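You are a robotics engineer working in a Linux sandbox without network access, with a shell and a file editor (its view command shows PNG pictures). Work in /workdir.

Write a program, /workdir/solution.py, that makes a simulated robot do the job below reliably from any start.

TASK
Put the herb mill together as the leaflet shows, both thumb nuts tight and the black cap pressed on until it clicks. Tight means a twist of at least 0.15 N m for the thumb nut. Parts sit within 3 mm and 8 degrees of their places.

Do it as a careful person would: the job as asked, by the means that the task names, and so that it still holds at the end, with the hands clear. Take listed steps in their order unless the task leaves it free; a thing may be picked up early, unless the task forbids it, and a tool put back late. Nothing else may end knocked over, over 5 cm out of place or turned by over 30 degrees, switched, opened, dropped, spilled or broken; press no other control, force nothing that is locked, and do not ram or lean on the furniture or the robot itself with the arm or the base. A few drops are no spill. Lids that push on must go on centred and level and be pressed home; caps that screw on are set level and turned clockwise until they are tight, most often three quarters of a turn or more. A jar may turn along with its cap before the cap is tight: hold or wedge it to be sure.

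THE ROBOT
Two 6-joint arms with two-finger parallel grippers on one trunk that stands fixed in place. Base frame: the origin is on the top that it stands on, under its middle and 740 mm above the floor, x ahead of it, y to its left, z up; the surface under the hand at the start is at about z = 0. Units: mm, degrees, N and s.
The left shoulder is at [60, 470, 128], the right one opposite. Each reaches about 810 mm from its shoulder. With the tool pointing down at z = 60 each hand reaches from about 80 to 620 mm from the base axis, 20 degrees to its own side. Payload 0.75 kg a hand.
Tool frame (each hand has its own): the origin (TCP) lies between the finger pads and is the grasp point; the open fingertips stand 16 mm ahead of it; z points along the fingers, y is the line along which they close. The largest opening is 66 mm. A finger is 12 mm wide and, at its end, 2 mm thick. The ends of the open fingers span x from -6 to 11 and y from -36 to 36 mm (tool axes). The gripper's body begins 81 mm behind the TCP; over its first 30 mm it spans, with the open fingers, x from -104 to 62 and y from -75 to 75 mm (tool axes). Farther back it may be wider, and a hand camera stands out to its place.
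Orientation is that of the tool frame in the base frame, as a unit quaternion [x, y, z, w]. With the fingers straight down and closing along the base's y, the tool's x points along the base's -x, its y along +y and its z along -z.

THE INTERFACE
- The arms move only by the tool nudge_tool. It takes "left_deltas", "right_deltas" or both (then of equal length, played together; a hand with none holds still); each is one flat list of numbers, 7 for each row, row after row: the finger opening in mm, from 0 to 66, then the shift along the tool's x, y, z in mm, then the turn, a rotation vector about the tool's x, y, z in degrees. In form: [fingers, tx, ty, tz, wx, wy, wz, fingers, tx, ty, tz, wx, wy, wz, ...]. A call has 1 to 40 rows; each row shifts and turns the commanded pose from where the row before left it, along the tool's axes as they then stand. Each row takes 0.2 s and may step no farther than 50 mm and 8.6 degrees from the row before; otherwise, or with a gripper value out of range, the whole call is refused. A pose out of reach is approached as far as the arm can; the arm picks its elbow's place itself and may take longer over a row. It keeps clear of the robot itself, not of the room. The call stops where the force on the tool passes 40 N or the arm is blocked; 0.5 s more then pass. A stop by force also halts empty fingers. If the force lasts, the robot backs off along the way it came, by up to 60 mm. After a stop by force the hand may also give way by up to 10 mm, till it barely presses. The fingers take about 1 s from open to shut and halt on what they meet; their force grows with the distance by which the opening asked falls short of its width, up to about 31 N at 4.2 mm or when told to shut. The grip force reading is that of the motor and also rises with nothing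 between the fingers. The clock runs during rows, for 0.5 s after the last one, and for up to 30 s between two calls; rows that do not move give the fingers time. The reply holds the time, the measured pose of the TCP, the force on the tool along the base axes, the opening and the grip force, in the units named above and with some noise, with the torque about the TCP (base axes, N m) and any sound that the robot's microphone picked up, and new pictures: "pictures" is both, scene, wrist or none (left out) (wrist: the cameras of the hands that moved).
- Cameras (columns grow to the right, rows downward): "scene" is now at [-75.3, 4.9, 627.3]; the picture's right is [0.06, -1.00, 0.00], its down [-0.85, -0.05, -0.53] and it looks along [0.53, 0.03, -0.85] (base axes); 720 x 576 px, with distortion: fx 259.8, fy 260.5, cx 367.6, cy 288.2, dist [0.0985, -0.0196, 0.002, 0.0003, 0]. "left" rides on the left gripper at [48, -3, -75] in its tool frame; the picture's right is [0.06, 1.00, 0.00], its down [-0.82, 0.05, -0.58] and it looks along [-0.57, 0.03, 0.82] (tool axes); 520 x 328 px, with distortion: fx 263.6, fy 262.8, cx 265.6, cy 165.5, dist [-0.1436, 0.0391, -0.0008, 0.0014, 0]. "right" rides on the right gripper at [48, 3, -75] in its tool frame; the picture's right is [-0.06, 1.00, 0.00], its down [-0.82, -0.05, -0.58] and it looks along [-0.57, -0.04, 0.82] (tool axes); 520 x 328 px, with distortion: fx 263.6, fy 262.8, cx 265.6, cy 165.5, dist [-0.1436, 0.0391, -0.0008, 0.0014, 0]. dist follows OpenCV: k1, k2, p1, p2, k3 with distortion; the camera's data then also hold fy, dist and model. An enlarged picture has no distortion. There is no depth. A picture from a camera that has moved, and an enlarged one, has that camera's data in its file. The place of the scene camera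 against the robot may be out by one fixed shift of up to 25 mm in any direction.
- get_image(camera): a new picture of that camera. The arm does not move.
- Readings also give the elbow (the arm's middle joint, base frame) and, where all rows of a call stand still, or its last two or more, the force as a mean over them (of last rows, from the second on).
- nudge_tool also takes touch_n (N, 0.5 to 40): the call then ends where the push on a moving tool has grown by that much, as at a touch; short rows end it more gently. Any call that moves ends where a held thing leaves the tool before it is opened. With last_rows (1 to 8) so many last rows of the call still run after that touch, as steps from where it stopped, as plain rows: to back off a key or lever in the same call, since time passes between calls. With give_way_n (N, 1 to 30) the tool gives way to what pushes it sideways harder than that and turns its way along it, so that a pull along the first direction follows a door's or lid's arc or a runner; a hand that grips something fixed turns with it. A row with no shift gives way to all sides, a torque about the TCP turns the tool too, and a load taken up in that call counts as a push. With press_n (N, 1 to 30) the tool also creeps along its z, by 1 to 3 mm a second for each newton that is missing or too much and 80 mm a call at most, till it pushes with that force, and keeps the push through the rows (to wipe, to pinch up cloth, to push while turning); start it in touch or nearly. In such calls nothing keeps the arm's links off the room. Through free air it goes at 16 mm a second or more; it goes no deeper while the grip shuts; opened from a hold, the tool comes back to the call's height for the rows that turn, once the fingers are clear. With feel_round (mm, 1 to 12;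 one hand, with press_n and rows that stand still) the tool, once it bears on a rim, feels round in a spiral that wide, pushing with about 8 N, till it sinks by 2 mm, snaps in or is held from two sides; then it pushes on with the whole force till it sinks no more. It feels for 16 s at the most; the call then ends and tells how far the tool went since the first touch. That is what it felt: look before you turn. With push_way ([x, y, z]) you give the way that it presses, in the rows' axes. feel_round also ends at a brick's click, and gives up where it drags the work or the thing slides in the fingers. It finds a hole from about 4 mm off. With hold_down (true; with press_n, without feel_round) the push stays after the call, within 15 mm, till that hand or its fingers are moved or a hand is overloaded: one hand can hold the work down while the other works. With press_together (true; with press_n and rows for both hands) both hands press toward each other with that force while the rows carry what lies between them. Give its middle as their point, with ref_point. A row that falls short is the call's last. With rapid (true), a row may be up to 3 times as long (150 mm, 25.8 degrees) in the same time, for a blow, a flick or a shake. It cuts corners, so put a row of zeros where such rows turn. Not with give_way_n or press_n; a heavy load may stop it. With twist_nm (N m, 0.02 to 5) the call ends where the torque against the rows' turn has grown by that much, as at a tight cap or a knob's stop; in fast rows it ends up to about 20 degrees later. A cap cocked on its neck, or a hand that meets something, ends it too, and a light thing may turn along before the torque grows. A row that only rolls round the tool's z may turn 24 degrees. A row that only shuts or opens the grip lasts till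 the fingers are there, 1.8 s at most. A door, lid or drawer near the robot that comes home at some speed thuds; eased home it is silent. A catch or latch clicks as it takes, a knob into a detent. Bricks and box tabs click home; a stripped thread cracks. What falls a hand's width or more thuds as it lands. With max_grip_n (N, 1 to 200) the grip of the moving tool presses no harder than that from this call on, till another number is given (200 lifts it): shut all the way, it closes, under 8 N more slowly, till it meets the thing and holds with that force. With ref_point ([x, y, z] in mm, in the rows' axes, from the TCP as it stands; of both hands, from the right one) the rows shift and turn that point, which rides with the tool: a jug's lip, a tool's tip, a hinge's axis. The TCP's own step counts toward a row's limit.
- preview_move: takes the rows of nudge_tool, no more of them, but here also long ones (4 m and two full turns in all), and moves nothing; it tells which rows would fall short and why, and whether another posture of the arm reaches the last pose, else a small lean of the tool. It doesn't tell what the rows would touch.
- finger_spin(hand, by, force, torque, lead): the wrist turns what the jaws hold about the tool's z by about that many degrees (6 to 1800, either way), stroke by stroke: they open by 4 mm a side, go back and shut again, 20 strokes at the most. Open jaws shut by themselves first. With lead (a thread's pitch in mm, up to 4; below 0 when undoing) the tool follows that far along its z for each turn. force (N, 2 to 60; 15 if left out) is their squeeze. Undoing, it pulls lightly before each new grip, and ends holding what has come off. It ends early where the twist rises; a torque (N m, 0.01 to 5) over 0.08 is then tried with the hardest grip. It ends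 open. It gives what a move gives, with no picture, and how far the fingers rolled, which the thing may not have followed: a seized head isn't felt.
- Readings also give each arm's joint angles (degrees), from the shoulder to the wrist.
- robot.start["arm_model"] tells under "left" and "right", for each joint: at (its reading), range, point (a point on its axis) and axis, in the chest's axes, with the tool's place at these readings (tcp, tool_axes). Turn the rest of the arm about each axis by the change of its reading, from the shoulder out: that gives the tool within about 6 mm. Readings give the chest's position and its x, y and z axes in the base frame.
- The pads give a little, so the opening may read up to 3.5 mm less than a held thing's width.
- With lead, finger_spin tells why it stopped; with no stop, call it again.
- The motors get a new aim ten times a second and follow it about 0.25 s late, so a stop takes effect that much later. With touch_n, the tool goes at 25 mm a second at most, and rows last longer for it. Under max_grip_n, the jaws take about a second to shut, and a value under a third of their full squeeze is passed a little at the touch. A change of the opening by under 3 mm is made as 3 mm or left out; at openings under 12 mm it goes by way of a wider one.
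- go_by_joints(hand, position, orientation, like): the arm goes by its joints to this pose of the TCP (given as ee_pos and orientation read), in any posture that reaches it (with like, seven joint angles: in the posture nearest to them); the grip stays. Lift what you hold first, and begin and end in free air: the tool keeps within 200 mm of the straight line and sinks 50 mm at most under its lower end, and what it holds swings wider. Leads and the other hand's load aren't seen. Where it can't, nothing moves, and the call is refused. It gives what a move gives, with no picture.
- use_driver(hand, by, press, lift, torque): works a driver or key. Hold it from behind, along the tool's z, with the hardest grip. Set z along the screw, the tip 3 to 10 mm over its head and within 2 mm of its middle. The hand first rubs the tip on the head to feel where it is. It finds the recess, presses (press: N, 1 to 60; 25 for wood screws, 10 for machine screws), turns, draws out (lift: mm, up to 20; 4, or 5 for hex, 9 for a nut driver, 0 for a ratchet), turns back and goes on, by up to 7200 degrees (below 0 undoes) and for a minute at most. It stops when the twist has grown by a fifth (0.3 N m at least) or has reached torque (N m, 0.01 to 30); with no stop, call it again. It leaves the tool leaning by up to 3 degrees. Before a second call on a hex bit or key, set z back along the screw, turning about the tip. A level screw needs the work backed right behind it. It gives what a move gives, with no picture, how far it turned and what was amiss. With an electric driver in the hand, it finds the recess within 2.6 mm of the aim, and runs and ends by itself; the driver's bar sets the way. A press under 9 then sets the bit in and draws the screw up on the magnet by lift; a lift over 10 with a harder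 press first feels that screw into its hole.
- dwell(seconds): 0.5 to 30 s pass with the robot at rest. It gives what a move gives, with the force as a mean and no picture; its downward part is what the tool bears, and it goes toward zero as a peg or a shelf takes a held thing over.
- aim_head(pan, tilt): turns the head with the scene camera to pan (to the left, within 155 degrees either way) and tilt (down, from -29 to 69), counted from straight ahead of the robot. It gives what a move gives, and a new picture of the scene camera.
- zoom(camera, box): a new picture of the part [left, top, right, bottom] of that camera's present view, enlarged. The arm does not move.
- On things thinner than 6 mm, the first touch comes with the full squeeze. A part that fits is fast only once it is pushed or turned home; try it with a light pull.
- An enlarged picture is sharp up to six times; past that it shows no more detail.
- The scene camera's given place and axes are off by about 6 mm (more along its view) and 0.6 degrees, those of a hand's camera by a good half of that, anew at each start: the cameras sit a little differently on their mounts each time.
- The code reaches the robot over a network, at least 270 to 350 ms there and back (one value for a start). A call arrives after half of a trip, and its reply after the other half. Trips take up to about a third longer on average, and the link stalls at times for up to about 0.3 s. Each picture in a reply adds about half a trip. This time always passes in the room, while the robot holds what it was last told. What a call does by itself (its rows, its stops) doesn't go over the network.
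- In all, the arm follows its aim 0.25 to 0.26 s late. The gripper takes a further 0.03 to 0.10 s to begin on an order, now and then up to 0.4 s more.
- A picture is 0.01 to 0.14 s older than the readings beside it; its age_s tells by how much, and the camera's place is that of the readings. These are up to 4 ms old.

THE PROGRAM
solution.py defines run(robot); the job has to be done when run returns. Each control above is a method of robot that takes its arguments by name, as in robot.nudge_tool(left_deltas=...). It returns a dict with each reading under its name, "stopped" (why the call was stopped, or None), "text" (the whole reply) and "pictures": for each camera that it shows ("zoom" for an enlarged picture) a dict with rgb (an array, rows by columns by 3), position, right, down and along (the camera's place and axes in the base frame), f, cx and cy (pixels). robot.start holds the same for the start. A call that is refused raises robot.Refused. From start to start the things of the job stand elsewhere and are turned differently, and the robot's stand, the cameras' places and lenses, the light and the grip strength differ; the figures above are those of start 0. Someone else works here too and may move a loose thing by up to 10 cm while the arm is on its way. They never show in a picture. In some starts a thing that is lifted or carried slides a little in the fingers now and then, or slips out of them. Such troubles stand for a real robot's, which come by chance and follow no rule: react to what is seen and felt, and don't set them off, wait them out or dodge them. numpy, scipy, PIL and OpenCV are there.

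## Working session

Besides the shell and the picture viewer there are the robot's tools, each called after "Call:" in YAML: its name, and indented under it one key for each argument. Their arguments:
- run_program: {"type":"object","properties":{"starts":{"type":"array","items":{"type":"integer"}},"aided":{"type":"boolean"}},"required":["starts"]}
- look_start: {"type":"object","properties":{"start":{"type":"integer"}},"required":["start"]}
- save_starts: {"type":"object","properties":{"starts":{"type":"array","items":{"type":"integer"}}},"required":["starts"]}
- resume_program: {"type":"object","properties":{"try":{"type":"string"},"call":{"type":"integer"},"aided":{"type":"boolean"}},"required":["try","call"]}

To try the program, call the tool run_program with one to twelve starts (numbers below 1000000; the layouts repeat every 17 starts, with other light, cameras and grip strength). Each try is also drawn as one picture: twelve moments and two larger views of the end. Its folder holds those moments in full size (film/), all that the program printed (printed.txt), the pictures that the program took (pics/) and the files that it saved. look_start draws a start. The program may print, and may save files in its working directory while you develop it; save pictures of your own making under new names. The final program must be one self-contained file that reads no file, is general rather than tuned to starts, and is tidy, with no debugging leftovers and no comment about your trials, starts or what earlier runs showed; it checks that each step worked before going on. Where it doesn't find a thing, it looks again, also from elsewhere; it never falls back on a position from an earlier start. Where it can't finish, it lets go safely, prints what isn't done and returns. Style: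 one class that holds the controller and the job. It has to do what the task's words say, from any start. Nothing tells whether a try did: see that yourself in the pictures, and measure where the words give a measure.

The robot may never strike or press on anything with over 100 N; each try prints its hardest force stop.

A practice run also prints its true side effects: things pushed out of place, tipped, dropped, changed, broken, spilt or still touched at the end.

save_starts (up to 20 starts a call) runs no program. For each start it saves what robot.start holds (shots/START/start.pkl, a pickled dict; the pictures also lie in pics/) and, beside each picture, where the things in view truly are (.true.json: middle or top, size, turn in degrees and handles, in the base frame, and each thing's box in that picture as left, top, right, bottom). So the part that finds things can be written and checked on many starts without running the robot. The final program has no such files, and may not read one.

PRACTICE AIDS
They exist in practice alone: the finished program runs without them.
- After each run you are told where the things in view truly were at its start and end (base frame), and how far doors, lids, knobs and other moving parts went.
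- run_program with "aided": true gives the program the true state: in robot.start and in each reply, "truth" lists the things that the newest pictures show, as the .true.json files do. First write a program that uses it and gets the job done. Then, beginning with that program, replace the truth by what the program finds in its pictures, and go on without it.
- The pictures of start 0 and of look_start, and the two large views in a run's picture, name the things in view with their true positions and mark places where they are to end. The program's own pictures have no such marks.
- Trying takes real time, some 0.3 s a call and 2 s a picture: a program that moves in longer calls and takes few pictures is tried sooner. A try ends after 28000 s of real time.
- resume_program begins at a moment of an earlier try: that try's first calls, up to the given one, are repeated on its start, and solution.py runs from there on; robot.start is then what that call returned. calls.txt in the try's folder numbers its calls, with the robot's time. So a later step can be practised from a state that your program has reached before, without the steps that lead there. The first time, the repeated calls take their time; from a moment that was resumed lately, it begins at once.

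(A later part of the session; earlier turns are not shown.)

```bash
cd /workdir/dev; cat src/50_controller.py
```

```text
PARKED = np.array([20.0, -20.0, 70.0, 0.0, 100.0, 0.0])
ATTEMPTS = 9            # at each part
SIDE_LIMIT = 590.0      # no part of an arm goes farther than this to the side of the base


class Trouble(Exception):
    """A step did not go as it should."""


class Stuck(Trouble):
    """There seems to be no way to go on."""


class MillAssembler:
    """Controls both arms and their cameras, and assembles the mill with them."""

    def __init__(self, robot):
        self.robot = robot
        self.state = robot.start
        self.base = HOME            # the robot's base
        self.head_error = HOME      # takes the head camera's read pose to its true one
        self.things = {}            # name: Record(kind, pose) of all that stands on the table or the mill
        self.fitted = []            # the names of the parts that are in their places
        self.vacant = []            # the places at which a part was expected, but did not show from close by
        self.tried = []             # the part, the hand and its direction of each attempt at the mill
        self.last_held = np.zeros(3)    # where a part was last known to be in a hand
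        self.snapped = False        # whether the microphone has picked up a click
        self.arms = [self.new_arm(side) for side in SIDES]

    # ---------------------------------------------------------- readings

    def new_arm(self, side):
        read = self.read_pose(side)
        return Record(
            side=side, q=joints_for(side, read), aim=read, adrift=True, opening=66.0, held=None,
            mount=inverse(read) @ make_view(self.state["pictures"][side]).pose,
            errors=np.zeros(15), sightings=[], finger_fit=None, local=HOME,
            friction=np.array([[0, -0.2, -0.2, -0.7, -1.0, 0], np.zeros(6), [0.25, 0.45, 0.45, 0.15, 0.15, 0.25]]).T,
            doubt=np.tile(np.diag([0.1, 0.3, 0.12]) ** 2, (6, 1, 1)))

    def read_pose(self, side):
        return frame(self.state[side + "_ee_pos"], Rotation.from_quat(self.state[side + "_orientation"]).as_matrix())

    def call(self, control, **arguments):
        reply = getattr(self.robot, control)(**arguments)
        self.snapped |= bool(re.search(r"heard:.*(snap|click)", reply["text"]))
        if "left_ee_pos" in reply:
            self.state = reply
            for arm in self.arms:
                arm.q = joints_for(arm.side, self.read_pose(arm.side))
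                if arm.held:
                    self.last_held = self.load(arm)[:3, 3]
        return reply

    def width(self, arm):
        return self.state[arm.side + "_gripper_width"]

    def tool(self, arm, q=None, errors=None):
        """Where the tool truly is at the given or the present joint readings."""
        errors = arm.errors if errors is None else errors
        reading = chain(arm.side, (arm.q if q is None else q) + errors[3:9]).pose
        return arm.local @ frame(errors[:3]) @ self.base @ reading

    def joints(self, arm, pose):
        """The joint readings at which the tool truly has the pose."""
        return joints_for(arm.side, inverse(arm.local @ frame(arm.errors[:3]) @ self.base) @ pose) - arm.errors[3:9]

    def camera_mount(self, arm, errors=None):
        return shifted(arm.mount, (arm.errors if errors is None else errors)[9:])

    def other(self, arm):
        return self.arms[arm is self.arms[0]]

    # ------------------------------------------------------------ moving

    def lag_terms(self, arm, q, ways):
        """What each joint's lag behind its aim depends on: its load, a constant, and its way of turning."""
        load = gravity(arm.side, q)
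        return np.c_[load, np.ones(6), ways * [1, 0.3 + 0.14 * abs(load[1]), 1, 1, 1, 1]]

    def lag(self, arm, q, ways):
        return np.sum(self.lag_terms(arm, q, ways) * arm.friction, 1)

    def learn_lag(self, arm, before, ways, runs):
        """Update each joint's sag and friction from where it came to rest."""
        terms = self.lag_terms(arm, arm.q, ways)
        surprise = joints_for(arm.side, arm.aim) - arm.q - self.lag(arm, arm.q, ways)
        for j in np.flatnonzero(ways):
            moved = runs[j] > 0.6 or (arm.q[j] - before[j]) * ways[j] > 0.08
            if moved or surprise[j] * ways[j] > 0:
                doubt = arm.doubt[j] + np.diag([0, 0.05 + min(runs[j], 20) * 0.01, 0.02]) ** 2
                gain = doubt @ terms[j] / (terms[j] @ doubt @ terms[j] + 0.1 ** 2)
                arm.friction[j] += gain * (surprise[j] + (0 if moved else 0.05 * ways[j]))
                arm.doubt[j] = doubt - np.outer(gain, terms[j] @ doubt)

    def play(self, arm, aims, still=1, **options):
        """Send the arm through the aims (joint angles). Returns why it stopped, if it did."""
        rows = []
        for aim in aims:
            pose = chain(arm.side, aim).pose
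            step, arm.aim = inverse(arm.aim) @ pose, pose
            shift, swing = step[:3, 3], rotvec(step)
            count = int(max(norm(shift) / 45, norm(swing) / 8.2)) + 1
            rows += [[arm.opening, *(shift @ turn(swing * k / count) / count), *(swing / count)] for k in range(count)]
        rows += [[arm.opening, 0, 0, 0, 0, 0, 0]] * still
        for first in range(0, len(rows), 40):
            stopped = self.nudge(arm, np.ravel(rows[first:first + 40]), **options)
            if stopped:
                return stopped
        return None

    def nudge(self, arm, rows, **options):
        """Play rows of the robot's own kind. Returns why it stopped, if it did."""
        reply = self.call("nudge_tool", **{arm.side + "_deltas": rows.tolist()}, **options)
        stopped = reply["stopped"] or ("out of reach" if "out of reach" in reply["text"] else None)
        if stopped:
            arm.aim, arm.adrift = self.read_pose(arm.side), True
            arm.doubt[:, 1, 1] += 1.0
            if "left the tool" in stopped and arm.held:
                name, arm.held = arm.held.name, None
                raise Trouble(f"the {name} slipped out of the fingers")
        return stopped

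    def follow(self, arm, path, push=None, free=True, still=1):
        """Follow a path of joint readings, aiming ahead of each joint by its sag and friction.

        push is a force to be exerted at the end; free means that nothing is touched.
        """
        before, last, ways, runs, aims = arm.q, arm.q, np.zeros(6), np.zeros(6), []
        for q in path:
            moving = np.abs(q - last) > 0.04
            new_ways = np.where(moving, np.sign(q - last), ways)
            runs = runs * (new_ways == ways) + np.abs(q - last) * moving
            ways, last = new_ways, np.where(moving, q, last)
            aims.append(q + self.lag(arm, q, ways))
        if len(path) > 1:
            first = path[min(2, len(path) - 1)] - before
            aims.insert(0, before + self.lag(arm, before, 0.7 * np.sign(first) * (np.abs(first) > 0.1)))
        if push is not None:
            aims[-1] = aims[-1] + self.give(arm, push)
        stopped = self.play(arm, aims, still)
        if stopped:
            raise (Stuck if "force" in stopped else Trouble)(f"the {arm.side} arm was stopped: {stopped}")
        if free and push is None:
            self.learn_lag(arm, before, ways, runs)

    def give(self, arm, force):
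        """How far each joint's aim must lie ahead for the fingertips to exert the force."""
        torque = jacobian(arm.side, arm.q, UP * 12)[:3].T @ np.degrees(force) / 1000
        return np.degrees(torque / STIFFNESS)

    def line(self, arm, start, end, step=8.0):
        """The joint readings along a straight line between two poses of the tool."""
        change = difference(end, start)
        count = int(max(norm(change[:3]) / step, norm(change[3:]) / 5)) + 1
        return [self.joints(arm, shifted(start, change * k / count)) for k in range(1, count + 1)]

    def slide(self, arm, pose, step=8.0, **options):
        self.follow(arm, self.line(arm, self.tool(arm), pose, step), **options)

    def settle(self, arm, pose, point=(0, 0, 0), within=0.3, height=1.5):
        """Bring a point of the tool to where the pose has it; the last bit is done with three joints."""
        for _ in range(7):
            miss = carry(pose, point) - carry(self.tool(arm), point)
            swing = norm(difference(pose, self.tool(arm))[3:])
            if norm(miss[:2]) < within and abs(miss[2]) < height and swing < 1.5:
                break
            if norm(miss[:2]) > 2.5 or abs(miss[2]) > 5 or swing > 1.5:
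                self.follow(arm, [self.joints(arm, pose)])
            else:
                self.follow(arm, [arm.q + self.fine_step(arm, miss, point, abs(miss[2]) > 0.6 * height)])

    def fine_step(self, arm, shift, point, with_shoulder=True):
        """A small shift of a point of the tool, made by the wrist and, for the height, the shoulder."""
        used = [1, 3, 4] if with_shoulder else [3, 4]
        slopes = (self.base[:3, :3] @ jacobian(arm.side, arm.q + arm.errors[3:9], point)[:3])[:len(used), used]
        step = np.zeros(6)
        step[used] = np.linalg.solve(slopes.T @ slopes + 0.05 * np.eye(len(used)), slopes.T @ shift[:len(used)])
        return step

    def set_fingers(self, arm, opening, **options):
        arm.opening = float(opening)
        self.play(arm, [], still=2, **options)

    def take_up_aim(self, arm):
        """Give the arm an absolute aim, so that the steps that follow start from a known one."""
        aim = arm.q + self.lag(arm, arm.q, np.zeros(6))
        pose = chain(arm.side, aim).pose
        try:
            self.call("go_by_joints", hand=arm.side, position=pose[:3, 3].tolist(),
                      orientation=Rotation.from_matrix(pose[:3, :3]).as_quat().tolist(),
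                      like=np.insert(aim, 2, 0).tolist())
            arm.aim, arm.adrift = pose, False
        except self.robot.Refused:
            arm.adrift = True

    # ---------------------------------------------------- keeping clear

    def surroundings(self, without=()):
        """Points on all that the hands must keep clear of."""
        clouds = [carry(thing.pose, CLOUDS[thing.kind]) for name, thing in self.things.items() if name not in without]
        cloud = np.concatenate(clouds + [carry(self.base, TRUNK)]).astype(np.float32)
        return Record(cloud=cloud, tree=cKDTree(cloud))

    def clearance(self, arm, q, room, opening=None):
        """The least distance from the arm at these readings to its surroundings and the table.

        With an opening given, the hand counts as empty and open so wide; else it counts as it is.
        """
        if not within_limits(q):
            return -99.0
        pose, links = self.tool(arm, q), chain(arm.side, q + arm.errors[3:9])
        hull = hand_hull(round(max(self.width(arm), arm.opening) if opening is None else opening))
        corners = carry(pose, hull.corners)
        forearm = links.points[2] + np.linspace(0, 1, 6)[:, None] * (links.points[4] - links.points[2])
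        gaps = [hull_gap(hull, pose, room.cloud), norm(forearm[:, :2]).min() - 85, corners[:, 2].min(),
                SIDE_LIMIT - np.abs(carry(inverse(self.base), corners)[:, 1]).max(),
                SIDE_LIMIT - 65 - np.abs(forearm[:, 1]).max()]
        if arm.held and opening is None:
            gaps.append(self.load_gap(arm.held.kind, pose @ arm.held.pose, room))
        return min(gaps)

    @staticmethod
    def load_gap(kind, pose, room, table=True):
        points = carry(pose, CLOUDS[kind][::max(1, len(CLOUDS[kind]) // 250)])
        return min(room.tree.query(points, distance_upper_bound=30)[0].min(), points[:, 2].min() if table else 30, 30)

    def swing(self, arm, start, end, step):
        """Evenly spaced readings between two postures, about the step (mm) apart at the tool."""
        reach = norm(jacobian(arm.side, (start + end) / 2)[:3] @ (end - start))
        count = int(max(reach / step, norm((end - start)[[0, 3, 4, 5]]) / (0.25 * step))) + 1
        return [start + (end - start) * k / count for k in range(1, count + 1)]

    def route(self, arm, goal, margin):
        """The shortest clear way to a posture, over raised or drawn-in postures at its two ends."""
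        room = self.surroundings()
        ends = [Record(q=q, at=self.tool(arm, q)[:3, 3], gap=self.clearance(arm, q, room)) for q in (arm.q, goal)]
        checked = {}

        def clear(a, b, wanted):
            key = (a.tobytes(), b.tobytes(), wanted)
            if key not in checked:
                checked[key] = all(self.clearance(arm, q, room) > min(
                    wanted, *[end.gap - 1.5 + 0.12 * norm(self.tool(arm, q)[:3, 3] - end.at) for end in ends])
                    for q in self.swing(arm, a, b, 14)[::-1])
            return checked[key]

        def stops(q):
            lifted = [self.joints(arm, raised(self.tool(arm, q), h)) for h in (30, 60, 100, 140, 190)]
            drawn = [p + share * (np.r_[p[0], PARKED[1:5], p[5]] - p)
                     for p in (q, lifted[1]) for share in (0.25, 0.5, 1)]
            return [q] + [p for p in lifted + drawn + [PARKED] if within_limits(p)]

        ways = sorted(([arm.q, a, b, goal] for a, b in product(stops(arm.q), stops(goal))),
                      key=lambda way: norm(np.diff(way, axis=0) * [1, 1, 1, 0.4, 0.4, 0.3]).sum())
        for wanted, (start, a, b, end) in product((margin, margin / 2, 2), ways):
            if clear(start, a, wanted) and clear(b, end, wanted) and clear(a, b, wanted):
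                return [(p, q) for p, q in ((start, a), (a, b), (b, end)) if p is not q]
        raise Trouble(f"no clear way for the {arm.side} arm")

    def travel(self, arm, goal):
        """Go to a pose of the tool, or a posture, round whatever is in the way."""
        arm.local = HOME
        goal = self.joints(arm, goal) if goal.ndim == 2 else goal
        if np.abs(goal - arm.q).max() < 0.5:
            return
        if arm.adrift and self.clearance(arm, arm.q, self.surroundings()) > 15:
            self.take_up_aim(arm)
        path = []
        for start, end in self.route(arm, goal, 14 if arm.held else 28):
            path += self.swing(arm, start, end, 20 if arm.held else 28)
            path.append(path[-1])
        self.follow(arm, path, still=0)

    def park(self, arm):
        if np.abs(arm.q - PARKED).max() > 4:
            self.travel(arm, PARKED.copy())

    # ----------------------------------------------------------- looking

    def look(self, arm, points=None, margin=8.0):
        """A picture from a hand's camera (the head's if arm is None), enlarged round the points."""
        if points is None:
            return self.shoot(arm)
        lens = self.lenses[arm.side if arm else "scene"]
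        points = carry(inverse(self.tool(arm) @ self.camera_mount(arm) if arm else self.head_error @ lens.pose), points)
        pixels = np.clip(project(lens, points), 0, lens.size)
        pad = margin * lens.f[0] / max(points[:, 2].mean(), 40)
        return self.shoot(arm, pixels.min(0) - pad, pixels.max(0) + pad)

    def shoot(self, arm, low=None, high=None):
        camera = arm.side if arm else "scene"
        if low is None:
            picture = self.call("get_image", camera=camera)["pictures"][camera]
        else:
            whole = self.lenses[camera].size
            size = whole * np.clip(np.max((high - low) / whole), 1 / 6, 1)
            corner = np.clip((low + high - size) / 2, 0, whole - size)
            picture = self.call("zoom", camera=camera, box=np.r_[corner, corner + size].tolist())["pictures"]["zoom"]
        view = make_view(picture)
        if arm:
            view.pose = self.tool(arm) @ self.camera_mount(arm)
            view.screens = [(finger_solid(self.width(arm)), self.tool(arm))]
        else:
            view.pose = self.head_error @ view.pose
        return view

    def panorama(self, arm, points, columns, rows):
        """Overlapping enlargements that together show the points."""
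        lens = self.lenses[arm.side if arm else "scene"]
        camera = self.tool(arm) @ self.camera_mount(arm) if arm else self.head_error @ lens.pose
        pixels = np.clip(project(lens, carry(inverse(camera), points)), 0, lens.size)
        low, step = pixels.min(0), np.ptp(pixels, axis=0) / [columns, rows]
        return [self.shoot(arm, low + step * (np.array(index) - 0.04), low + step * (np.array(index) + 1.04))
                for index in np.ndindex(columns, rows)]

    def in_the_way(self, view, place, without=()):
        """The solids that may hide something at the place from this view."""
        eye, found = view.pose[:3, 3], list(view.screens)
        for name, thing in self.things.items():
            cloud = CLOUDS[thing.kind]
            middle = carry(thing.pose, cloud.mean(0))
            share = np.clip((middle - eye) @ (place - eye) / norm(place - eye) ** 2, 0, 1)
            if name not in without and norm(eye + share * (place - eye) - middle) < norm(np.ptp(cloud, axis=0)) / 2 + 60:
                found.append((SHAPES[thing.kind], thing.pose))
        return found

    def vantages(self, arm, point, distance, leans=(0, 20, 40), margin=15.0):
        """Clear postures from which the hand's camera sees the point at this distance, above the fingers."""
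        room = self.surroundings()
        ahead = arm.mount[:3, 3] * [1, 0, 1] + distance * np.array([-0.33, 0, 0.94])
        outward = heading(point - carry(self.base, SHOULDER * [1, SIDES[arm.side], 1]))
        for aside, lean in product((0, 30, -30, 60, -60, 100, -100, 140, -140), leans):
            axes = pointing(outward + aside, lean)
            q = self.joints(arm, frame(point - axes @ ahead, axes))
            if self.clearance(arm, q, room) > margin:
                yield q

    # ------------------------------------------------------- calibration

    def find_mill(self):
        """Find the mill with the head's camera, and make it the origin."""
        self.call("aim_head", pan=0, tilt=60)
        for arm in self.arms:
            self.take_up_aim(arm)
            self.follow(arm, self.swing(arm, arm.q, PARKED, 28))
        view = self.look(None)
        self.lenses = {name: make_view(picture) for name, picture in self.robot.start["pictures"].items()}
        self.lenses["scene"] = view
        shifts, trials = grid(60, 3), []
        for x, y, yaw in product((200, 320, 440), (-120, 0, 120), (-12, 0, 12)):
            scores = sweep(view, view.pose, SHAPES["mill"], upright([x, y, 0], yaw), shifts, 1, count=150)
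            trials.append((scores.max(), upright([x, y, 0] + shifts[scores.argmax()], yaw)))
        for _, pose in sorted(trials, key=lambda trial: -trial[0])[:4]:
            close = self.look(None, carry(pose, CLOUDS["mill"]), 25)
            found = resect(close, inverse(pose) @ close.pose, SHAPES["mill"], 25)
            if found.quality > 0.45:
                self.head_error = found.pose @ inverse(close.pose)
                mill = inverse(self.head_error)
                self.base = inverse(upright(mill[:3, 3] * [1, 1, 0], heading(mill[:3, 0])))
                self.things["mill"] = Record(kind="mill", pose=HOME)
                return
        raise Trouble("the mill was not found")

    def calibrate(self, arm):
        """Learn the errors of the arm's readings from views of its fingers and of the mill."""
        postures = list(self.vantages(arm, UP * 65, 235, (0, 15, 30, 45), 25))
        postures = [q for q in postures if self.tool(arm, q)[2, 3] > 165 and abs(q[5]) < 100]
        done = [min(postures, key=lambda q: norm(q[3:] - [0, 70, 0]))]
        self.travel(arm, done[0])
        self.measure_mount(arm)
        while len(arm.sightings) < 6 and len(done) < 11:
            first = len(arm.sightings) < 2
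            self.sight_mill(arm, self.look(arm, CLOUDS["mill"], 45 if first else 15), 55 if first else 15)
            if len(arm.sightings) < 6:
                done.append(max(postures, key=lambda q: min(norm(q - p) for p in done)))
                self.travel(arm, done[-1])
        if len(arm.sightings) < 4:
            raise Trouble(f"the {arm.side} hand's camera does not see the mill well enough")

    def measure_mount(self, arm):
        """Find how the camera sits on the hand from the fingers at two openings."""
        shots = []
        for opening in (20, 66):
            self.set_fingers(arm, opening)
            shape = finger_solid(self.width(arm))
            shots.append((self.look(arm, carry(self.tool(arm), finger_solid(66).points), 10), shape))
        trials = [np.r_[shift + [0, 0, depth], 0, 0, 0] for shift in grid(6, 1.5) for depth in (-8, -4, 0, 4, 8)]
        shifts = -np.array(trials)[:, :3]
        scores = sum(sweep(view, arm.mount, shape, HOME, shifts, 4) for view, shape in shots)
        start = trials[scores.argmax()]
        result = fit(lambda x: [(view, shifted(arm.mount, start + x), shape, HOME, ()) for view, shape in shots],
                     [4, 4, 4, 0.4, 0.4, 1], (10, 8, 6, 5, 4, 3, 2, 1.5))
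        arm.errors[9:] = start + result.x
        arm.finger_fit = (start + result.x, result.covariance + np.diag([0.4, 0.2, 0.4, 0.1, 0.1, 0.1]) ** 2)
        return result

    def sight_mill(self, arm, view, reach):
        """Locate the camera from the mill in the view, and refit the arm's errors to all such sightings."""
        others = view.screens + [(SHAPES[t.kind], t.pose) for name, t in self.things.items()
                                 if name != "mill" and norm(t.pose[:2, 3]) < 70]
        found = resect(view, view.pose, SHAPES["mill"], reach, others)
        if found.quality > 0.45:
            noise = found.covariance + np.diag([0.4, 0.4, 0.4, 0.1, 0.1, 0.1]) ** 2
            arm.sightings.append((arm.q, found.pose, np.linalg.cholesky(np.linalg.inv(noise)).T))
            self.refit(arm)
        return found

    def refit(self, arm):
        arm.local = HOME
        mount, noise = arm.finger_fit
        trust = np.linalg.cholesky(np.linalg.inv(noise)).T

        def misses(errors):
            seen = [weight @ difference(pose, self.tool(arm, q, errors) @ self.camera_mount(arm, errors))
                    for q, pose, weight in arm.sightings]
            seen = [miss / (1 + (norm(miss) / 8) ** 2) ** 0.25 for miss in seen]
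            return np.concatenate([*seen, errors[:9] / [15, 15, 2, 1.5, 1, 1, 2, 2, 2], trust @ (errors[9:] - mount)])

        arm.errors = least_squares(misses, arm.errors, max_nfev=20).x
```

```bash
cd /workdir/dev; cat src/80_job.py src/85_rest.py; cat h.py t31.py; ls ../runs/052_start0/pics | head -20; ls ../runs/052_start0 | head -50
```

```text
    # ------------------------------------------------------ the thumb nuts

    def roll(self, arm, rows, **options):
        """Play rows of finger opening, shift along the fingers and roll about them. Returns why it stopped."""
        for opening, shift, angle in rows:
            arm.opening, arm.aim = opening, arm.aim @ upright(UP * shift, angle)
        return self.nudge(arm, np.ravel([(opening, 0, 0, shift, 0, 0, angle) for opening, shift, angle in rows]),
                          **options)

    def start_thread(self, arm, seat):
        """Set the held nut on the middle of its stud and give it a first turn."""
        top = raised(seat, SEATS["nut"][1][0]) @ upright([0, 0, 0], STROKE / 2)
        for _ in range(4):
            self.line_up(arm, raised(top, 2))
            self.descend(arm, top[2, 3] - 0.5, 3)
            if norm((self.load(arm) - top)[:2, 3]) < 2:
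                self.roll(arm, [(0, 0, STROKE / 4)] * 4)
                self.things[arm.held.name], arm.held = Record(kind="nut", pose=top), None
                return
        raise Trouble(f"the {arm.held.name} could not be set on its stud")

    def straddle(self, arm, name, seat, grasp, stroke=STROKE):
        """Hold the open fingers round the nut, ready for a stroke. Returns its height above the seat."""
        self.set_fingers(arm, grasp.width + 6)
        view, thing = self.orient(arm), self.things[name]
        start = raised(seat, thing.pose[2, 3] - seat[2, 3])
        found = refine(view, "nut", start, view.screens + [(self.assembly(), HOME)], (1, 1, 1.5, 2, 2, 0))
        thing.pose = found.pose
        if found.quality < 0.55 or slant(found.pose) > 6 or norm((found.pose - seat)[:2, 3]) > 1.3:
            raise Trouble(f"the {name} does not sit level on its stud")
        height = found.pose[2, 3] - seat[2, 3]
        self.settle(arm, raised(seat, height + 0.5) @ upright([0, 0, 0], stroke / 2) @ grasp.pose, UP * 12, 1.5, 1.2)
        self.follow(arm, [arm.q], free=False)
        return height

    def run_down(self, arm, name, seat, grasp):
        """Turn the nut down in short strokes, with a light grip that slips once it is seated."""
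        back, forth = ([(opening, 0, 0)] + [(opening, 0, way * STROKE / 2)] * 2 + [(opening, 0, 0)]
                       for opening, way in ((grasp.width + 6, -1), (grasp.width - 2.4, 1)))
        pressing = [(0, 0, 0), (0, 4, 0), (0, 0, STROKE / 2), (0, 0, STROKE / 2), (0, -4, 0)]
        heights = []
        while len(heights) < 4 or heights[-4] - heights[-1] > 0.5:
            heights.append(self.straddle(arm, name, seat, grasp))
            if heights[-1] < 0.5:
                return
            stroke = pressing if heights[-1] > 5.6 else forth
            self.roll(arm, stroke + (back + stroke) * 3)
            if 1.3 < heights[-1] <= 5.6:
                self.roll(arm, (back + stroke) * 5)
        if heights[-1] > 1.5:
            raise Trouble(f"the {name} does not run down its stud")

    def tighten(self, arm, name, seat, grasp):
        """Turn the nut slowly with the full grip until it has twice withstood the twist."""
        withstood = 0
        for _ in range(18):
            self.straddle(arm, name, seat, grasp, 24)
            stopped = self.roll(arm, [(0, 0, 0)] * 2 + [(0, 0, 3)] * 8, twist_nm=TWIST)
            withstood = withstood + 1 if "torque" in (stopped or "") else 0
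            if stopped:
                self.set_fingers(arm, grasp.width + 6)
                self.take_up_aim(arm)
            if withstood == 2:
                return
        raise Trouble(f"the {name} does not get tight")

    def screw_on(self, name):
        """Set a nut on a free stud, unless it has caught the thread of one already, and turn it tight."""
        choices, seats = [grasp for grasp in grasps("nut") if slant(grasp.pose) > 179], self.seats(name)
        pose = self.things[name].pose
        caught = [seat for seat in seats if norm((pose - seat.pose)[:3, 3]) < 5 and slant(pose) < 6]
        if caught:
            plan = self.holds(name, caught, choices)[0]
            arm, seat, grasp = plan.arm, plan.seat.pose, plan.grasp
            self.things[name].pose = frame(pose[:3, 3], seat[:3, :3])
            self.approach(name, plan)
        else:
            arm, seat = self.carry_over(name, choices)
            grasp = arm.held.grasp
            self.start_thread(arm, seat)
        self.run_down(arm, name, seat, grasp)
        self.tighten(arm, name, seat, grasp)
        self.let_go(arm, grasp.width + 6)
        self.confirm(arm, name, seat)

    # -------------------------------------- the cap, the box and the crank

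    def press_on(self, name):
        """Set the cap on the spindle and press harder and harder until it clicks."""
        arm, seat = self.carry_over(name, grasps("cap"))
        self.snapped = False
        self.enter(arm, seat, SEATS["cap"][1][0], ("feel",))
        for force in (8, 13, 18, 23, 28, 33):
            if not self.snapped:
                self.follow(arm, [arm.q], push=UP * -force, still=3)
        self.follow(arm, [arm.q], free=False)
        self.let_go(arm, arm.held.grasp.opening)
        if not self.snapped:
            raise Trouble("the cap did not click")
        self.confirm(arm, name, seat)

    def shove(self, arm, tool_at, depth, end, step, limit):
        """Move the box deeper in steps, pushing harder, up to the limit, where it does not give.

        tool_at gives the tool's pose for each depth of the box. Returns the depth that was reached.
        """
        force = 0.0
        while depth < end - 1 and force <= limit:
            goal = min(depth + step, end)
            self.follow(arm, [self.joints(arm, tool_at(goal))], push=AHEAD * force)
            reached = goal + (carry(self.tool(arm), UP * 16) - carry(tool_at(goal), UP * 16))[0]
            force = force + 1.2 if reached < depth + 1.5 else max(0.0, force - 0.1 * max(0, reached - goal))
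            depth = reached
        self.follow(arm, [arm.q], free=False)
        return depth

    def feed(self, arm, depth):
        """Rest the rear end of the held box on the mill's foot, and slide it this far into the slot."""
        nosed = frame(axes=turn([0, 0.7, 0]))
        for aside in (0, 3, -3, 0, 6, -6):
            ready = frame(LEFT * aside) @ slot(-7) @ nosed
            self.bring(arm, raised(ready, 5), free=False)
            self.orient(arm)
            self.regard(arm)
            self.settle(arm, raised(ready, 4) @ inverse(arm.held.pose), carry(arm.held.pose, [52.5, 0, 0]), 1.0)
            self.descend(arm, FLOOR - 2, 0.5)
            offset = frame([0, aside, np.clip(self.height(arm, ready) + 0.3, -2, 3)])
            reached = self.shove(arm, lambda at: offset @ slot(at) @ nosed @ inverse(arm.held.pose), -7, depth, 3.5, 7)
            if reached > 10:
                return
            self.bring(arm, offset @ slot(-9), free=False)
        raise Trouble("the box does not go into its slot")

    def plan_push(self, name, depth):
        """The best hand for pushing the box home from this depth, and the tool's pose for each depth."""
        def course(first, last):
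            swing = difference(last, first)[3:]
            return lambda at: slot(at) @ touching_knob(
                turn(swing * np.clip((at - depth) / max(BOX_DEPTH - depth, 10), 0, 1)) @ first[:3, :3])

        room, best = self.surroundings([name]), Record(cost=np.inf)
        tools = [touching_knob(pointing(yaw, lean) @ turn(UP * roll)) for yaw, lean, roll in
                 product(range(-105, 106, 15), range(10, 61, 10), range(0, 360, 90)) if pointing(yaw, lean)[0, 2] < 0.55]
        for arm in self.arms:
            starts, ends = (sorted([(self.awkwardness(arm, [slot(at) @ tool], 0, room) + self.misgiving(name, arm, tool), k)
                                    for k, tool in enumerate(tools)])[:25] for at in (depth - 6, BOX_DEPTH + 6))
            for (near, a), (far, b) in product(starts, ends):
                cost = near + far + norm(difference(tools[b], tools[a])[3:]) / 15
                if cost < best.cost:
                    tool_at = course(tools[a], tools[b])
                    if self.awkwardness(arm, list(map(tool_at, np.linspace(depth, BOX_DEPTH, 9))), 0, room) < np.inf:
                        best = Record(arm=arm, tool_at=tool_at, cost=cost)
        if best.cost == np.inf:
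            raise Stuck("no hand can push the box home")
        return best.arm, best.tool_at

    def push_home(self, name):
        """Push the box in by its knob with the shut fingers, until it goes no farther."""
        box = self.things[name]
        depth = box.pose[0, 3] - slot(0)[0, 3]
        arm, tool_at = self.plan_push(name, depth)
        limit = min(2.5 + 1.2 * sum(tried.name == name for tried in self.tried), 7)
        self.tried.append(Record(name=name, side=arm.side, way=tool_at(depth)[:3, 2]))
        self.park(self.other(arm))
        self.set_fingers(arm, 0)
        self.travel(arm, tool_at(depth - 6) @ frame(UP * -45))
        view = self.orient(arm, carry(box.pose, CLOUDS["box"]))
        others = view.screens + [(self.assembly(), HOME)]
        seen = refine(view, "box", polish(view, "box", box.pose, 8, 3, others).pose, others, (3, 3, 3, 1, 1, 2))
        miss = frame(carry(seen.pose if seen.quality > 0.55 else box.pose, KNOB) - carry(slot(depth), KNOB))
        self.slide(arm, miss @ tool_at(depth - 6), 4)
        self.settle(arm, miss @ tool_at(depth - 6), UP * 16, 1.5)
        depth = self.shove(arm, lambda at: miss @ tool_at(at), depth - 6, BOX_DEPTH + 8, 7, limit)
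        box.pose = slot(min(depth, BOX_DEPTH))
        self.slide(arm, miss @ tool_at(depth - 14), 4, free=False)
        self.let_go(arm, 8)
        self.set_fingers(arm, 66)
        self.park(arm)
        self.search_slot(name)

    def slide_in(self, name):
        """Feed the box into its slot as far as the hand has room, and push it home."""
        if not in_slot(self.things[name].pose, 8):
            seats = [seat_at(slot(depth), slot(-12), raised(slot(-12), 30), cost=150 / depth) for depth in (16, 24, 36, 48)]
            plan = self.fetch(name, seats, grasps("box"))
            arm = plan.arm
            self.travel(arm, plan.seat.passes[1] @ inverse(arm.held.pose))
            self.orient(arm)
            self.bring(arm, raised(slot(-12), 8), free=False)
            self.feed(arm, plan.seat.pose[0, 3] - slot(0)[0, 3])
            self.let_go(arm, plan.grasp.opening)
        if not in_slot(self.things[name].pose, BOX_DEPTH - 1.5):
            self.push_home(name)
        if name not in self.things or not in_slot(self.things[name].pose, BOX_DEPTH - 1.5):
            raise Trouble("the box is not home")
        self.fitted.append(name)

    def crank_offset(self, seat):
        """Look which way the fitted crank points, and tell the turn that it is short of its seat."""
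        crank = self.things["crank"] = Record(kind="crank", pose=seat)
        view = self.orient(None)
        others = self.in_the_way(view, seat[:3, 3], ["crank"])
        found = refine(view, "crank", polish(view, "crank", seat, 1, 180, others, seat).pose, others, (0.6, 0.6, 1, 2, 2, 3))
        if found.quality < 0.5:
            raise Trouble("the crank does not show on the spindle")
        crank.pose = found.pose
        return wrap(heading(seat[:3, 0]) - heading(found.pose[:3, 0]))

    def point_crank(self, again):
        """Turn the crank by its knob until it points as in the leaflet, if it has swung aside."""
        seat = self.seats("crank")[0].pose
        choices = [grasp for grasp in grasps("crank", True) if grasp.width > 20 and slant(grasp.pose) > 140]
        for _ in range(7):
            self.clear_hands()
            offset = self.crank_offset(seat)
            if abs(offset) < 4:
                return
            crank = self.things["crank"]
            arc = [upright([0, 0, 0], angle) for angle in np.linspace(0, np.clip(offset, -60, 60), 13)]
            holds = self.holds("crank", [seat_at(*[swing @ crank.pose for swing in arc[::-4]])], choices)
            plan = self.best_hold("crank", holds, crank.pose, self.surroundings(["crank"]))
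            if not plan:
                raise Stuck("no hand can reach the crank's knob")
            self.approach("crank", plan)
            self.set_fingers(plan.arm, 0)
            self.follow(plan.arm, [self.joints(plan.arm, swing @ self.tool(plan.arm)) for swing in arc], free=False)
            crank.pose = arc[-1] @ crank.pose
            self.let_go(plan.arm, plan.grasp.opening)
        raise Trouble("the crank does not stay as it is turned")
# offline helper: from h import *
import sys; sys.path.insert(0,'/workdir/dev')
exec(open('/workdir/dev/mill.py').read()); exec(open('/workdir/dev/debug.py').read())
from mont import mont
def load(p): return pickle.load(open('/workdir/runs/'+p if p.endswith('.pkl') else '/workdir/runs/'+p+'/data.pkl','rb'))
import glob
class Fake:
    Refused=Exception
def offline(layout):
    """a controller with true things, no robot"""
    D=load(glob.glob('/workdir/runs/01[89]_start%d'%layout)[0].split('/')[-1]); r=Fake(); r.start=pickle.load(open('/workdir/shots/%d/start.pkl'%layout,'rb'))
    m=MillAssembler(r); m.base=frame(np.r_[-mill_xy(D['base']),0]); m.things=dict(mill=Record(kind='mill',pose=HOME),**true_things(D['truth0'],D['base']))
    m.things.setdefault('spindle rest',Record(kind='rest',pose=frame([70,-160,0]))); m.things.setdefault('leaflet',Record(kind='leaflet',pose=frame([287,0,0])))
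    for a in m.arms: a.q=PARKED.copy()
    return m
from h import *
def rest(run,tag):
    m=MillAssembler.__new__(MillAssembler); vars(m).update(pickle.load(open(f'/workdir/runs/{run}/st/{tag}.pkl','rb')))
    m.state={'left_gripper_width':m.arms[0].opening,'right_gripper_width':m.arms[1].opening}; return m
000_left.json
000_left.png
000_right.json
000_right.png
000_scene.json
000_scene.png
001_scene.json
001_scene.png
007_scene.json
007_scene.png
008_zoom.json
008_zoom.png
009_zoom.json
009_zoom.png
010_zoom.json
010_zoom.png
011_zoom.json
011_zoom.png
012_zoom.json
012_zoom.png
calls.txt
film
film.png
log.txt
o0067_inspect.jpg
o0069_inspect.jpg
o0073_regard.jpg
o0084_found_spindle.jpg
o0089_orient.jpg
o0089_search_mill.jpg
o0120_found_spindle.jpg
o0123_inspect.jpg
o0125_inspect.jpg
o0129_regard.jpg
o0131_regard.jpg
o0135_inspect.jpg
o0138_inspect.jpg
o0140_inspect.jpg
o0146_regard.jpg
o0148_orient.jpg
o0150_orient.jpg
o0151_regard.jpg
o0158_confirm.jpg
o0158_orient.jpg
o0163_inspect.jpg
o0165_inspect.jpg
o0170_regard.jpg
o0181_found_nut.jpg
o0184_found_nut.jpg
o0189_inspect.jpg
o0197_found_cap.jpg
o0200_found_cap.jpg
o0210_found_cap.jpg
o0213_inspect.jpg
o0215_inspect.jpg
o0219_regard.jpg
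o0221_regard.jpg
o0225_inspect.jpg
o0228_inspect.jpg
o0230_inspect.jpg
o0234_regard.jpg
o0238_regard.jpg
o0242_inspect.jpg
o0250_found_cap.jpg
o0255_orient.jpg
o0255_search_mill.jpg
o0268_found_cap.jpg
o0271_inspect.jpg
o0279_found_cap.jpg
o0284_orient.jpg
```

```bash
cd /workdir/runs; sed -n 1,30p 052_start0/calls.txt | cut -c1-220; sed -n 178,202p 052_start0/calls.txt | cut -c1-220; ls 052_start0/pics | sed -n 20,200p | tr '\n' ' '; cat ../dev/x13.py; cat ../dev/t39.py; grep -h FOUND 052_start*/log.txt | wc -l
```

```text
1 1.3 s aim_head
2 2.5 s go_by_joints
3 6.2 s nudge_tool
4 7.3 s go_by_joints
5 11.1 s nudge_tool
6 11.5 s get_image
7 12.6 s zoom
8 13.8 s zoom
9 14.7 s zoom
10 15.2 s zoom
11 15.7 s zoom
12 16.4 s zoom
13 16.9 s zoom
14 17.4 s zoom
15 44.3 s nudge_tool
16 46.2 s nudge_tool
17 46.5 s zoom
18 48.5 s nudge_tool
19 48.8 s zoom
20 49.6 s zoom
21 54.4 s nudge_tool
22 54.7 s zoom
23 61.4 s nudge_tool
24 61.8 s zoom
25 65.4 s nudge_tool
26 65.7 s zoom
27 71.5 s nudge_tool
28 71.9 s zoom
29 75.7 s nudge_tool
30 76.0 s zoom
178 462.3 s zoom
179 462.8 s zoom
180 463.3 s zoom
181 463.8 s zoom
182 476.3 s nudge_tool
183 480.8 s nudge_tool
184 481.2 s zoom
185 489.1 s nudge_tool
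186 489.4 s get_image
187 492.4 s nudge_tool
188 497.8 s nudge_tool
189 498.2 s zoom
190 501.4 s nudge_tool
191 506.2 s nudge_tool
192 506.6 s zoom
193 507.0 s zoom
194 507.6 s zoom
195 508.1 s zoom
196 508.6 s zoom
197 509.2 s zoom
198 523.5 s nudge_tool
199 528.2 s nudge_tool
200 528.6 s zoom
201 535.6 s nudge_tool
202 536.0 s zoom
012_zoom.png 013_zoom.json 013_zoom.png 014_zoom.json 014_zoom.png 016_zoom.json 016_zoom.png 020_zoom.json 020_zoom.png 022_zoom.json 022_zoom.png 023_zoom.json 023_zoom.png 026_zoom.json 026_zoom.png 030_zoom.json 030_zoom.png 032_zoom.json 032_zoom.png 035_zoom.json 035_zoom.png 037_zoom.json 037_zoom.png 043_zoom.json 043_zoom.png 045_zoom.json 045_zoom.png 046_zoom.json 046_zoom.png 049_zoom.json 049_zoom.png 052_zoom.json 052_zoom.png 055_zoom.json 055_zoom.png 057_zoom.json 057_zoom.png 060_zoom.json 060_zoom.png 065_zoom.json 065_zoom.png 070_zoom.json 070_zoom.png 075_zoom.json 075_zoom.png 080_zoom.json 080_zoom.png 085_zoom.json 085_zoom.png 088_zoom.json 088_zoom.png 092_zoom.json 092_zoom.png 100_zoom.json 100_zoom.png 101_zoom.json 101_zoom.png 102_zoom.json 102_zoom.png 103_zoom.json 103_zoom.png 104_zoom.json 104_zoom.png 105_zoom.json 105_zoom.png 109_zoom.json 109_zoom.png 111_zoom.json 111_zoom.png 115_zoom.json 115_zoom.png 119_zoom.json 119_zoom.png 124_zoom.json 124_zoom.png 128_zoom.json 128_zoom.png 133_zoom.json 133_zoom.png 136_zoom.json 136_zoom.png 141_zoom.json 141_zoom.png 145_zoom.json 145_zoom.png 148_zoom.json 148_zoom.png 152_zoom.json 152_zoom.png 154_zoom.json 154_zoom.png 158_zoom.json 158_zoom.png 161_zoom.json 161_zoom.png 165_zoom.json 165_zoom.png 168_zoom.json 168_zoom.png 171_zoom.json 171_zoom.png 177_zoom.json 177_zoom.png 180_zoom.json 180_zoom.png 182_zoom.json 182_zoom.png 183_zoom.json 183_zoom.png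 190_zoom.json 190_zoom.png 193_scene.json 193_scene.png 196_zoom.json 196_zoom.png 198_zoom.json 198_zoom.png 203_zoom.json 203_zoom.png 210_zoom.json 210_zoom.png 211_zoom.json 211_zoom.png 212_zoom.json 212_zoom.png 213_zoom.json 213_zoom.png 214_zoom.json 214_zoom.png 215_zoom.json 215_zoom.png 219_zoom.json 219_zoom.png 221_scene.json 221_scene.png 224_zoom.json 224_zoom.png 227_zoom.json 227_zoom.png 228_zoom.json 228_zoom.png 229_zoom.json 229_zoom.png 230_zoom.json 230_zoom.png 231_zoom.json 231_zoom.png 232_zoom.json 232_zoom.png 236_zoom.json 236_zoom.png 238_zoom.json 238_zoom.png 239_zoom.json 239_zoom.png 240_zoom.json 240_zoom.png 241_zoom.json 241_zoom.png 242_zoom.json 242_zoom.png 243_zoom.json 243_zoom.png 246_zoom.json 246_zoom.png 250_zoom.json 250_zoom.png 252_zoom.json 252_zoom.png 256_zoom.json 256_zoom.png 258_zoom.json 258_zoom.png 263_zoom.json 263_zoom.png 266_zoom.json 266_zoom.png 268_zoom.json 268_zoom.png 272_zoom.json 272_zoom.png _print = lambda *a, **k: None
def drop(m,name,rng):
    kind=KIND[name]; spots=m.free_spots(name); room=m.surroundings([name])
    E=m.holds(name,[seat_at(m.things[name].pose@t) for t in twins(kind)],grasps(kind)); plan=m.best_hold(name,E,m.things[name].pose,room)
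    m.take(name,plan); arm=plan.arm; room=m.surroundings()
    for _ in range(4000):
        spot=spots[rng.integers(min(len(spots),120))]
        R=Rotation.random(random_state=rng).as_matrix(); P=frame(axes=R); P[:3,3]=spot+UP*rng.uniform(60,110)-R@CLOUDS[kind].mean(0)
        q=m.joints(arm,P@inverse(arm.held.pose))
        if 45<slant(P)<125 and strain(q)<3 and m.clearance(arm,q,room)>20: break
    else: log('NO DROP POSE')
    m.travel(arm,q); op=arm.held.grasp.opening; arm.held=None; m.set_fingers(arm,op); m.call('dwell',seconds=3)
def recover(m,name,again):
    m.take_stock(name)
    if name not in m.things: raise Stuck('not seen')
    log('LIES',name,brief(m.things[name].pose))
    k=KIND[name]
    seats=[seat_at(slot(depth), slot(-12), raised(slot(-12), 30), cost=150 / depth) for depth in (16, 24, 36, 48)] if k=='box' else m.seats(name)
    ch=[g for g in grasps(k) if k!='nut' or slant(g.pose)>179]
    room=m.surroundings([name]); E=m.holds(name,seats,ch) or m.holds(name,[seat_at(upright(s,y)) for s in m.free_spots(name)[:10] for y in range(0,360,30)],ch)
    for _ in range(5):
        if slant(m.things[name].pose)<10 and k!='spindle': return
        plan=m.best_hold(name,E,m.things[name].pose,m.surroundings([name]))
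        if plan: return m.fit_part(name,False) if k=='spindle' else None
        plan=m.plan_relay(name,E); m.take(name,plan); m.put_down(plan.arm,plan.seat.pose); log('NOW',name,brief(m.things[name].pose))
    raise Stuck('five relays')
def run(robot):
    m=Debug(robot); m.prepare(False); m.ready=True; rng=np.random.default_rng(int(abs(robot.start['left_ee_pos'][0]*10+robot.start['right_ee_pos'][1]*1000)))
    names=['spindle','first nut','cap']+list(rng.permutation(['ring','lid','crank','hopper','box','collar'])[:3])
    for name in map(str,names):
        t0=time.process_time(); n0=m.n
        try:
            for _ in range(3):
                try: drop(m,name,rng); break
                except Trouble as t:
                    log('drop trouble',t); m.take_stock(name)
                    if slant(m.things[name].pose)>20: break
            m.persist('recover '+name,partial(recover,m,name)); log('RESULT ok',name,m.n-n0,'calls, cpu %.0f'%(time.process_time()-t0))
        except Trouble: log('RESULT FAILED',name,m.n-n0,'calls, cpu %.0f'%(time.process_time()-t0))
        except Exception: log('RESULT EXC',name,traceback.format_exc())
        try: m.clear_hands(); m.look(None); m.truth(name)
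        except Exception: log(traceback.format_exc())
from t31 import *
import json,re
def views(run):
    """hand views of the searches in a run: (call, view, m)"""
    tags=sorted((int(re.sub(r'\D','',os.path.basename(p))),p) for p in glob.glob(f'/workdir/runs/{run}/st/stock*.pkl'))
    return tags
def view_of(m,run,n):
    f=glob.glob(f'/workdir/runs/{run}/pics/{n:03d}_*.json')[0]; d=json.load(open(f)); d['rgb']=np.array(Image.open(f[:-5]+'.png').convert('RGB'))
    v=make_view(d)
    if v.pose[2,3]>600: v.pose=m.head_error@v.pose; return v
    best=None
    for a in m.arms:
        q=joints_for(a.side,v.pose@inverse(a.mount)); 
        if abs(heading(np.r_[1,0]))==0 and within_limits(q) and (best is None or strain(q)<best[0]): best=(strain(q),a,q)
    side=d.get('camera')
    _,a,q=best; a.local=HOME
    v.pose=m.tool(a,q)@m.camera_mount(a); v.screens=[(finger_solid(66),m.tool(a,q))]; v.side=a.side; return v
if __name__=='__main__':
    print(json.load(open('/workdir/runs/052_start0/pics/200_zoom.json')).keys())
    ims=[];labs=[]
    for s in (0,1,2,4,5,9,10):
        for l in open(f'/workdir/runs/052_start{s}/log.txt'):
            mm=re.match(r' #(\d+) FOUND (cap|first nut|collar) by hand q ([\d.]+).*?\[(.*?)\] t([\d.]+).*true \[(.*?)\] t(\d+)',l)
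            if mm and norm(np.array(mm.group(4).split(),float)[:2]-np.array(mm.group(6).split(),float)[:2])<20:
                n=int(mm.group(1)); im=np.array(Image.open(glob.glob(f'/workdir/runs/052_start{s}/pics/{n:03d}_*.png')[0]).convert('RGB'))
                h,w=im.shape[:2]; ims.append(im[:,w//2-h//2:w//2+h//2]); labs.append(f'{s}#{n} {mm.group(2)} t{mm.group(5)} true {mm.group(7)}')
    mont(ims[:32],'/workdir/m.png',8,200,labs)
141
```

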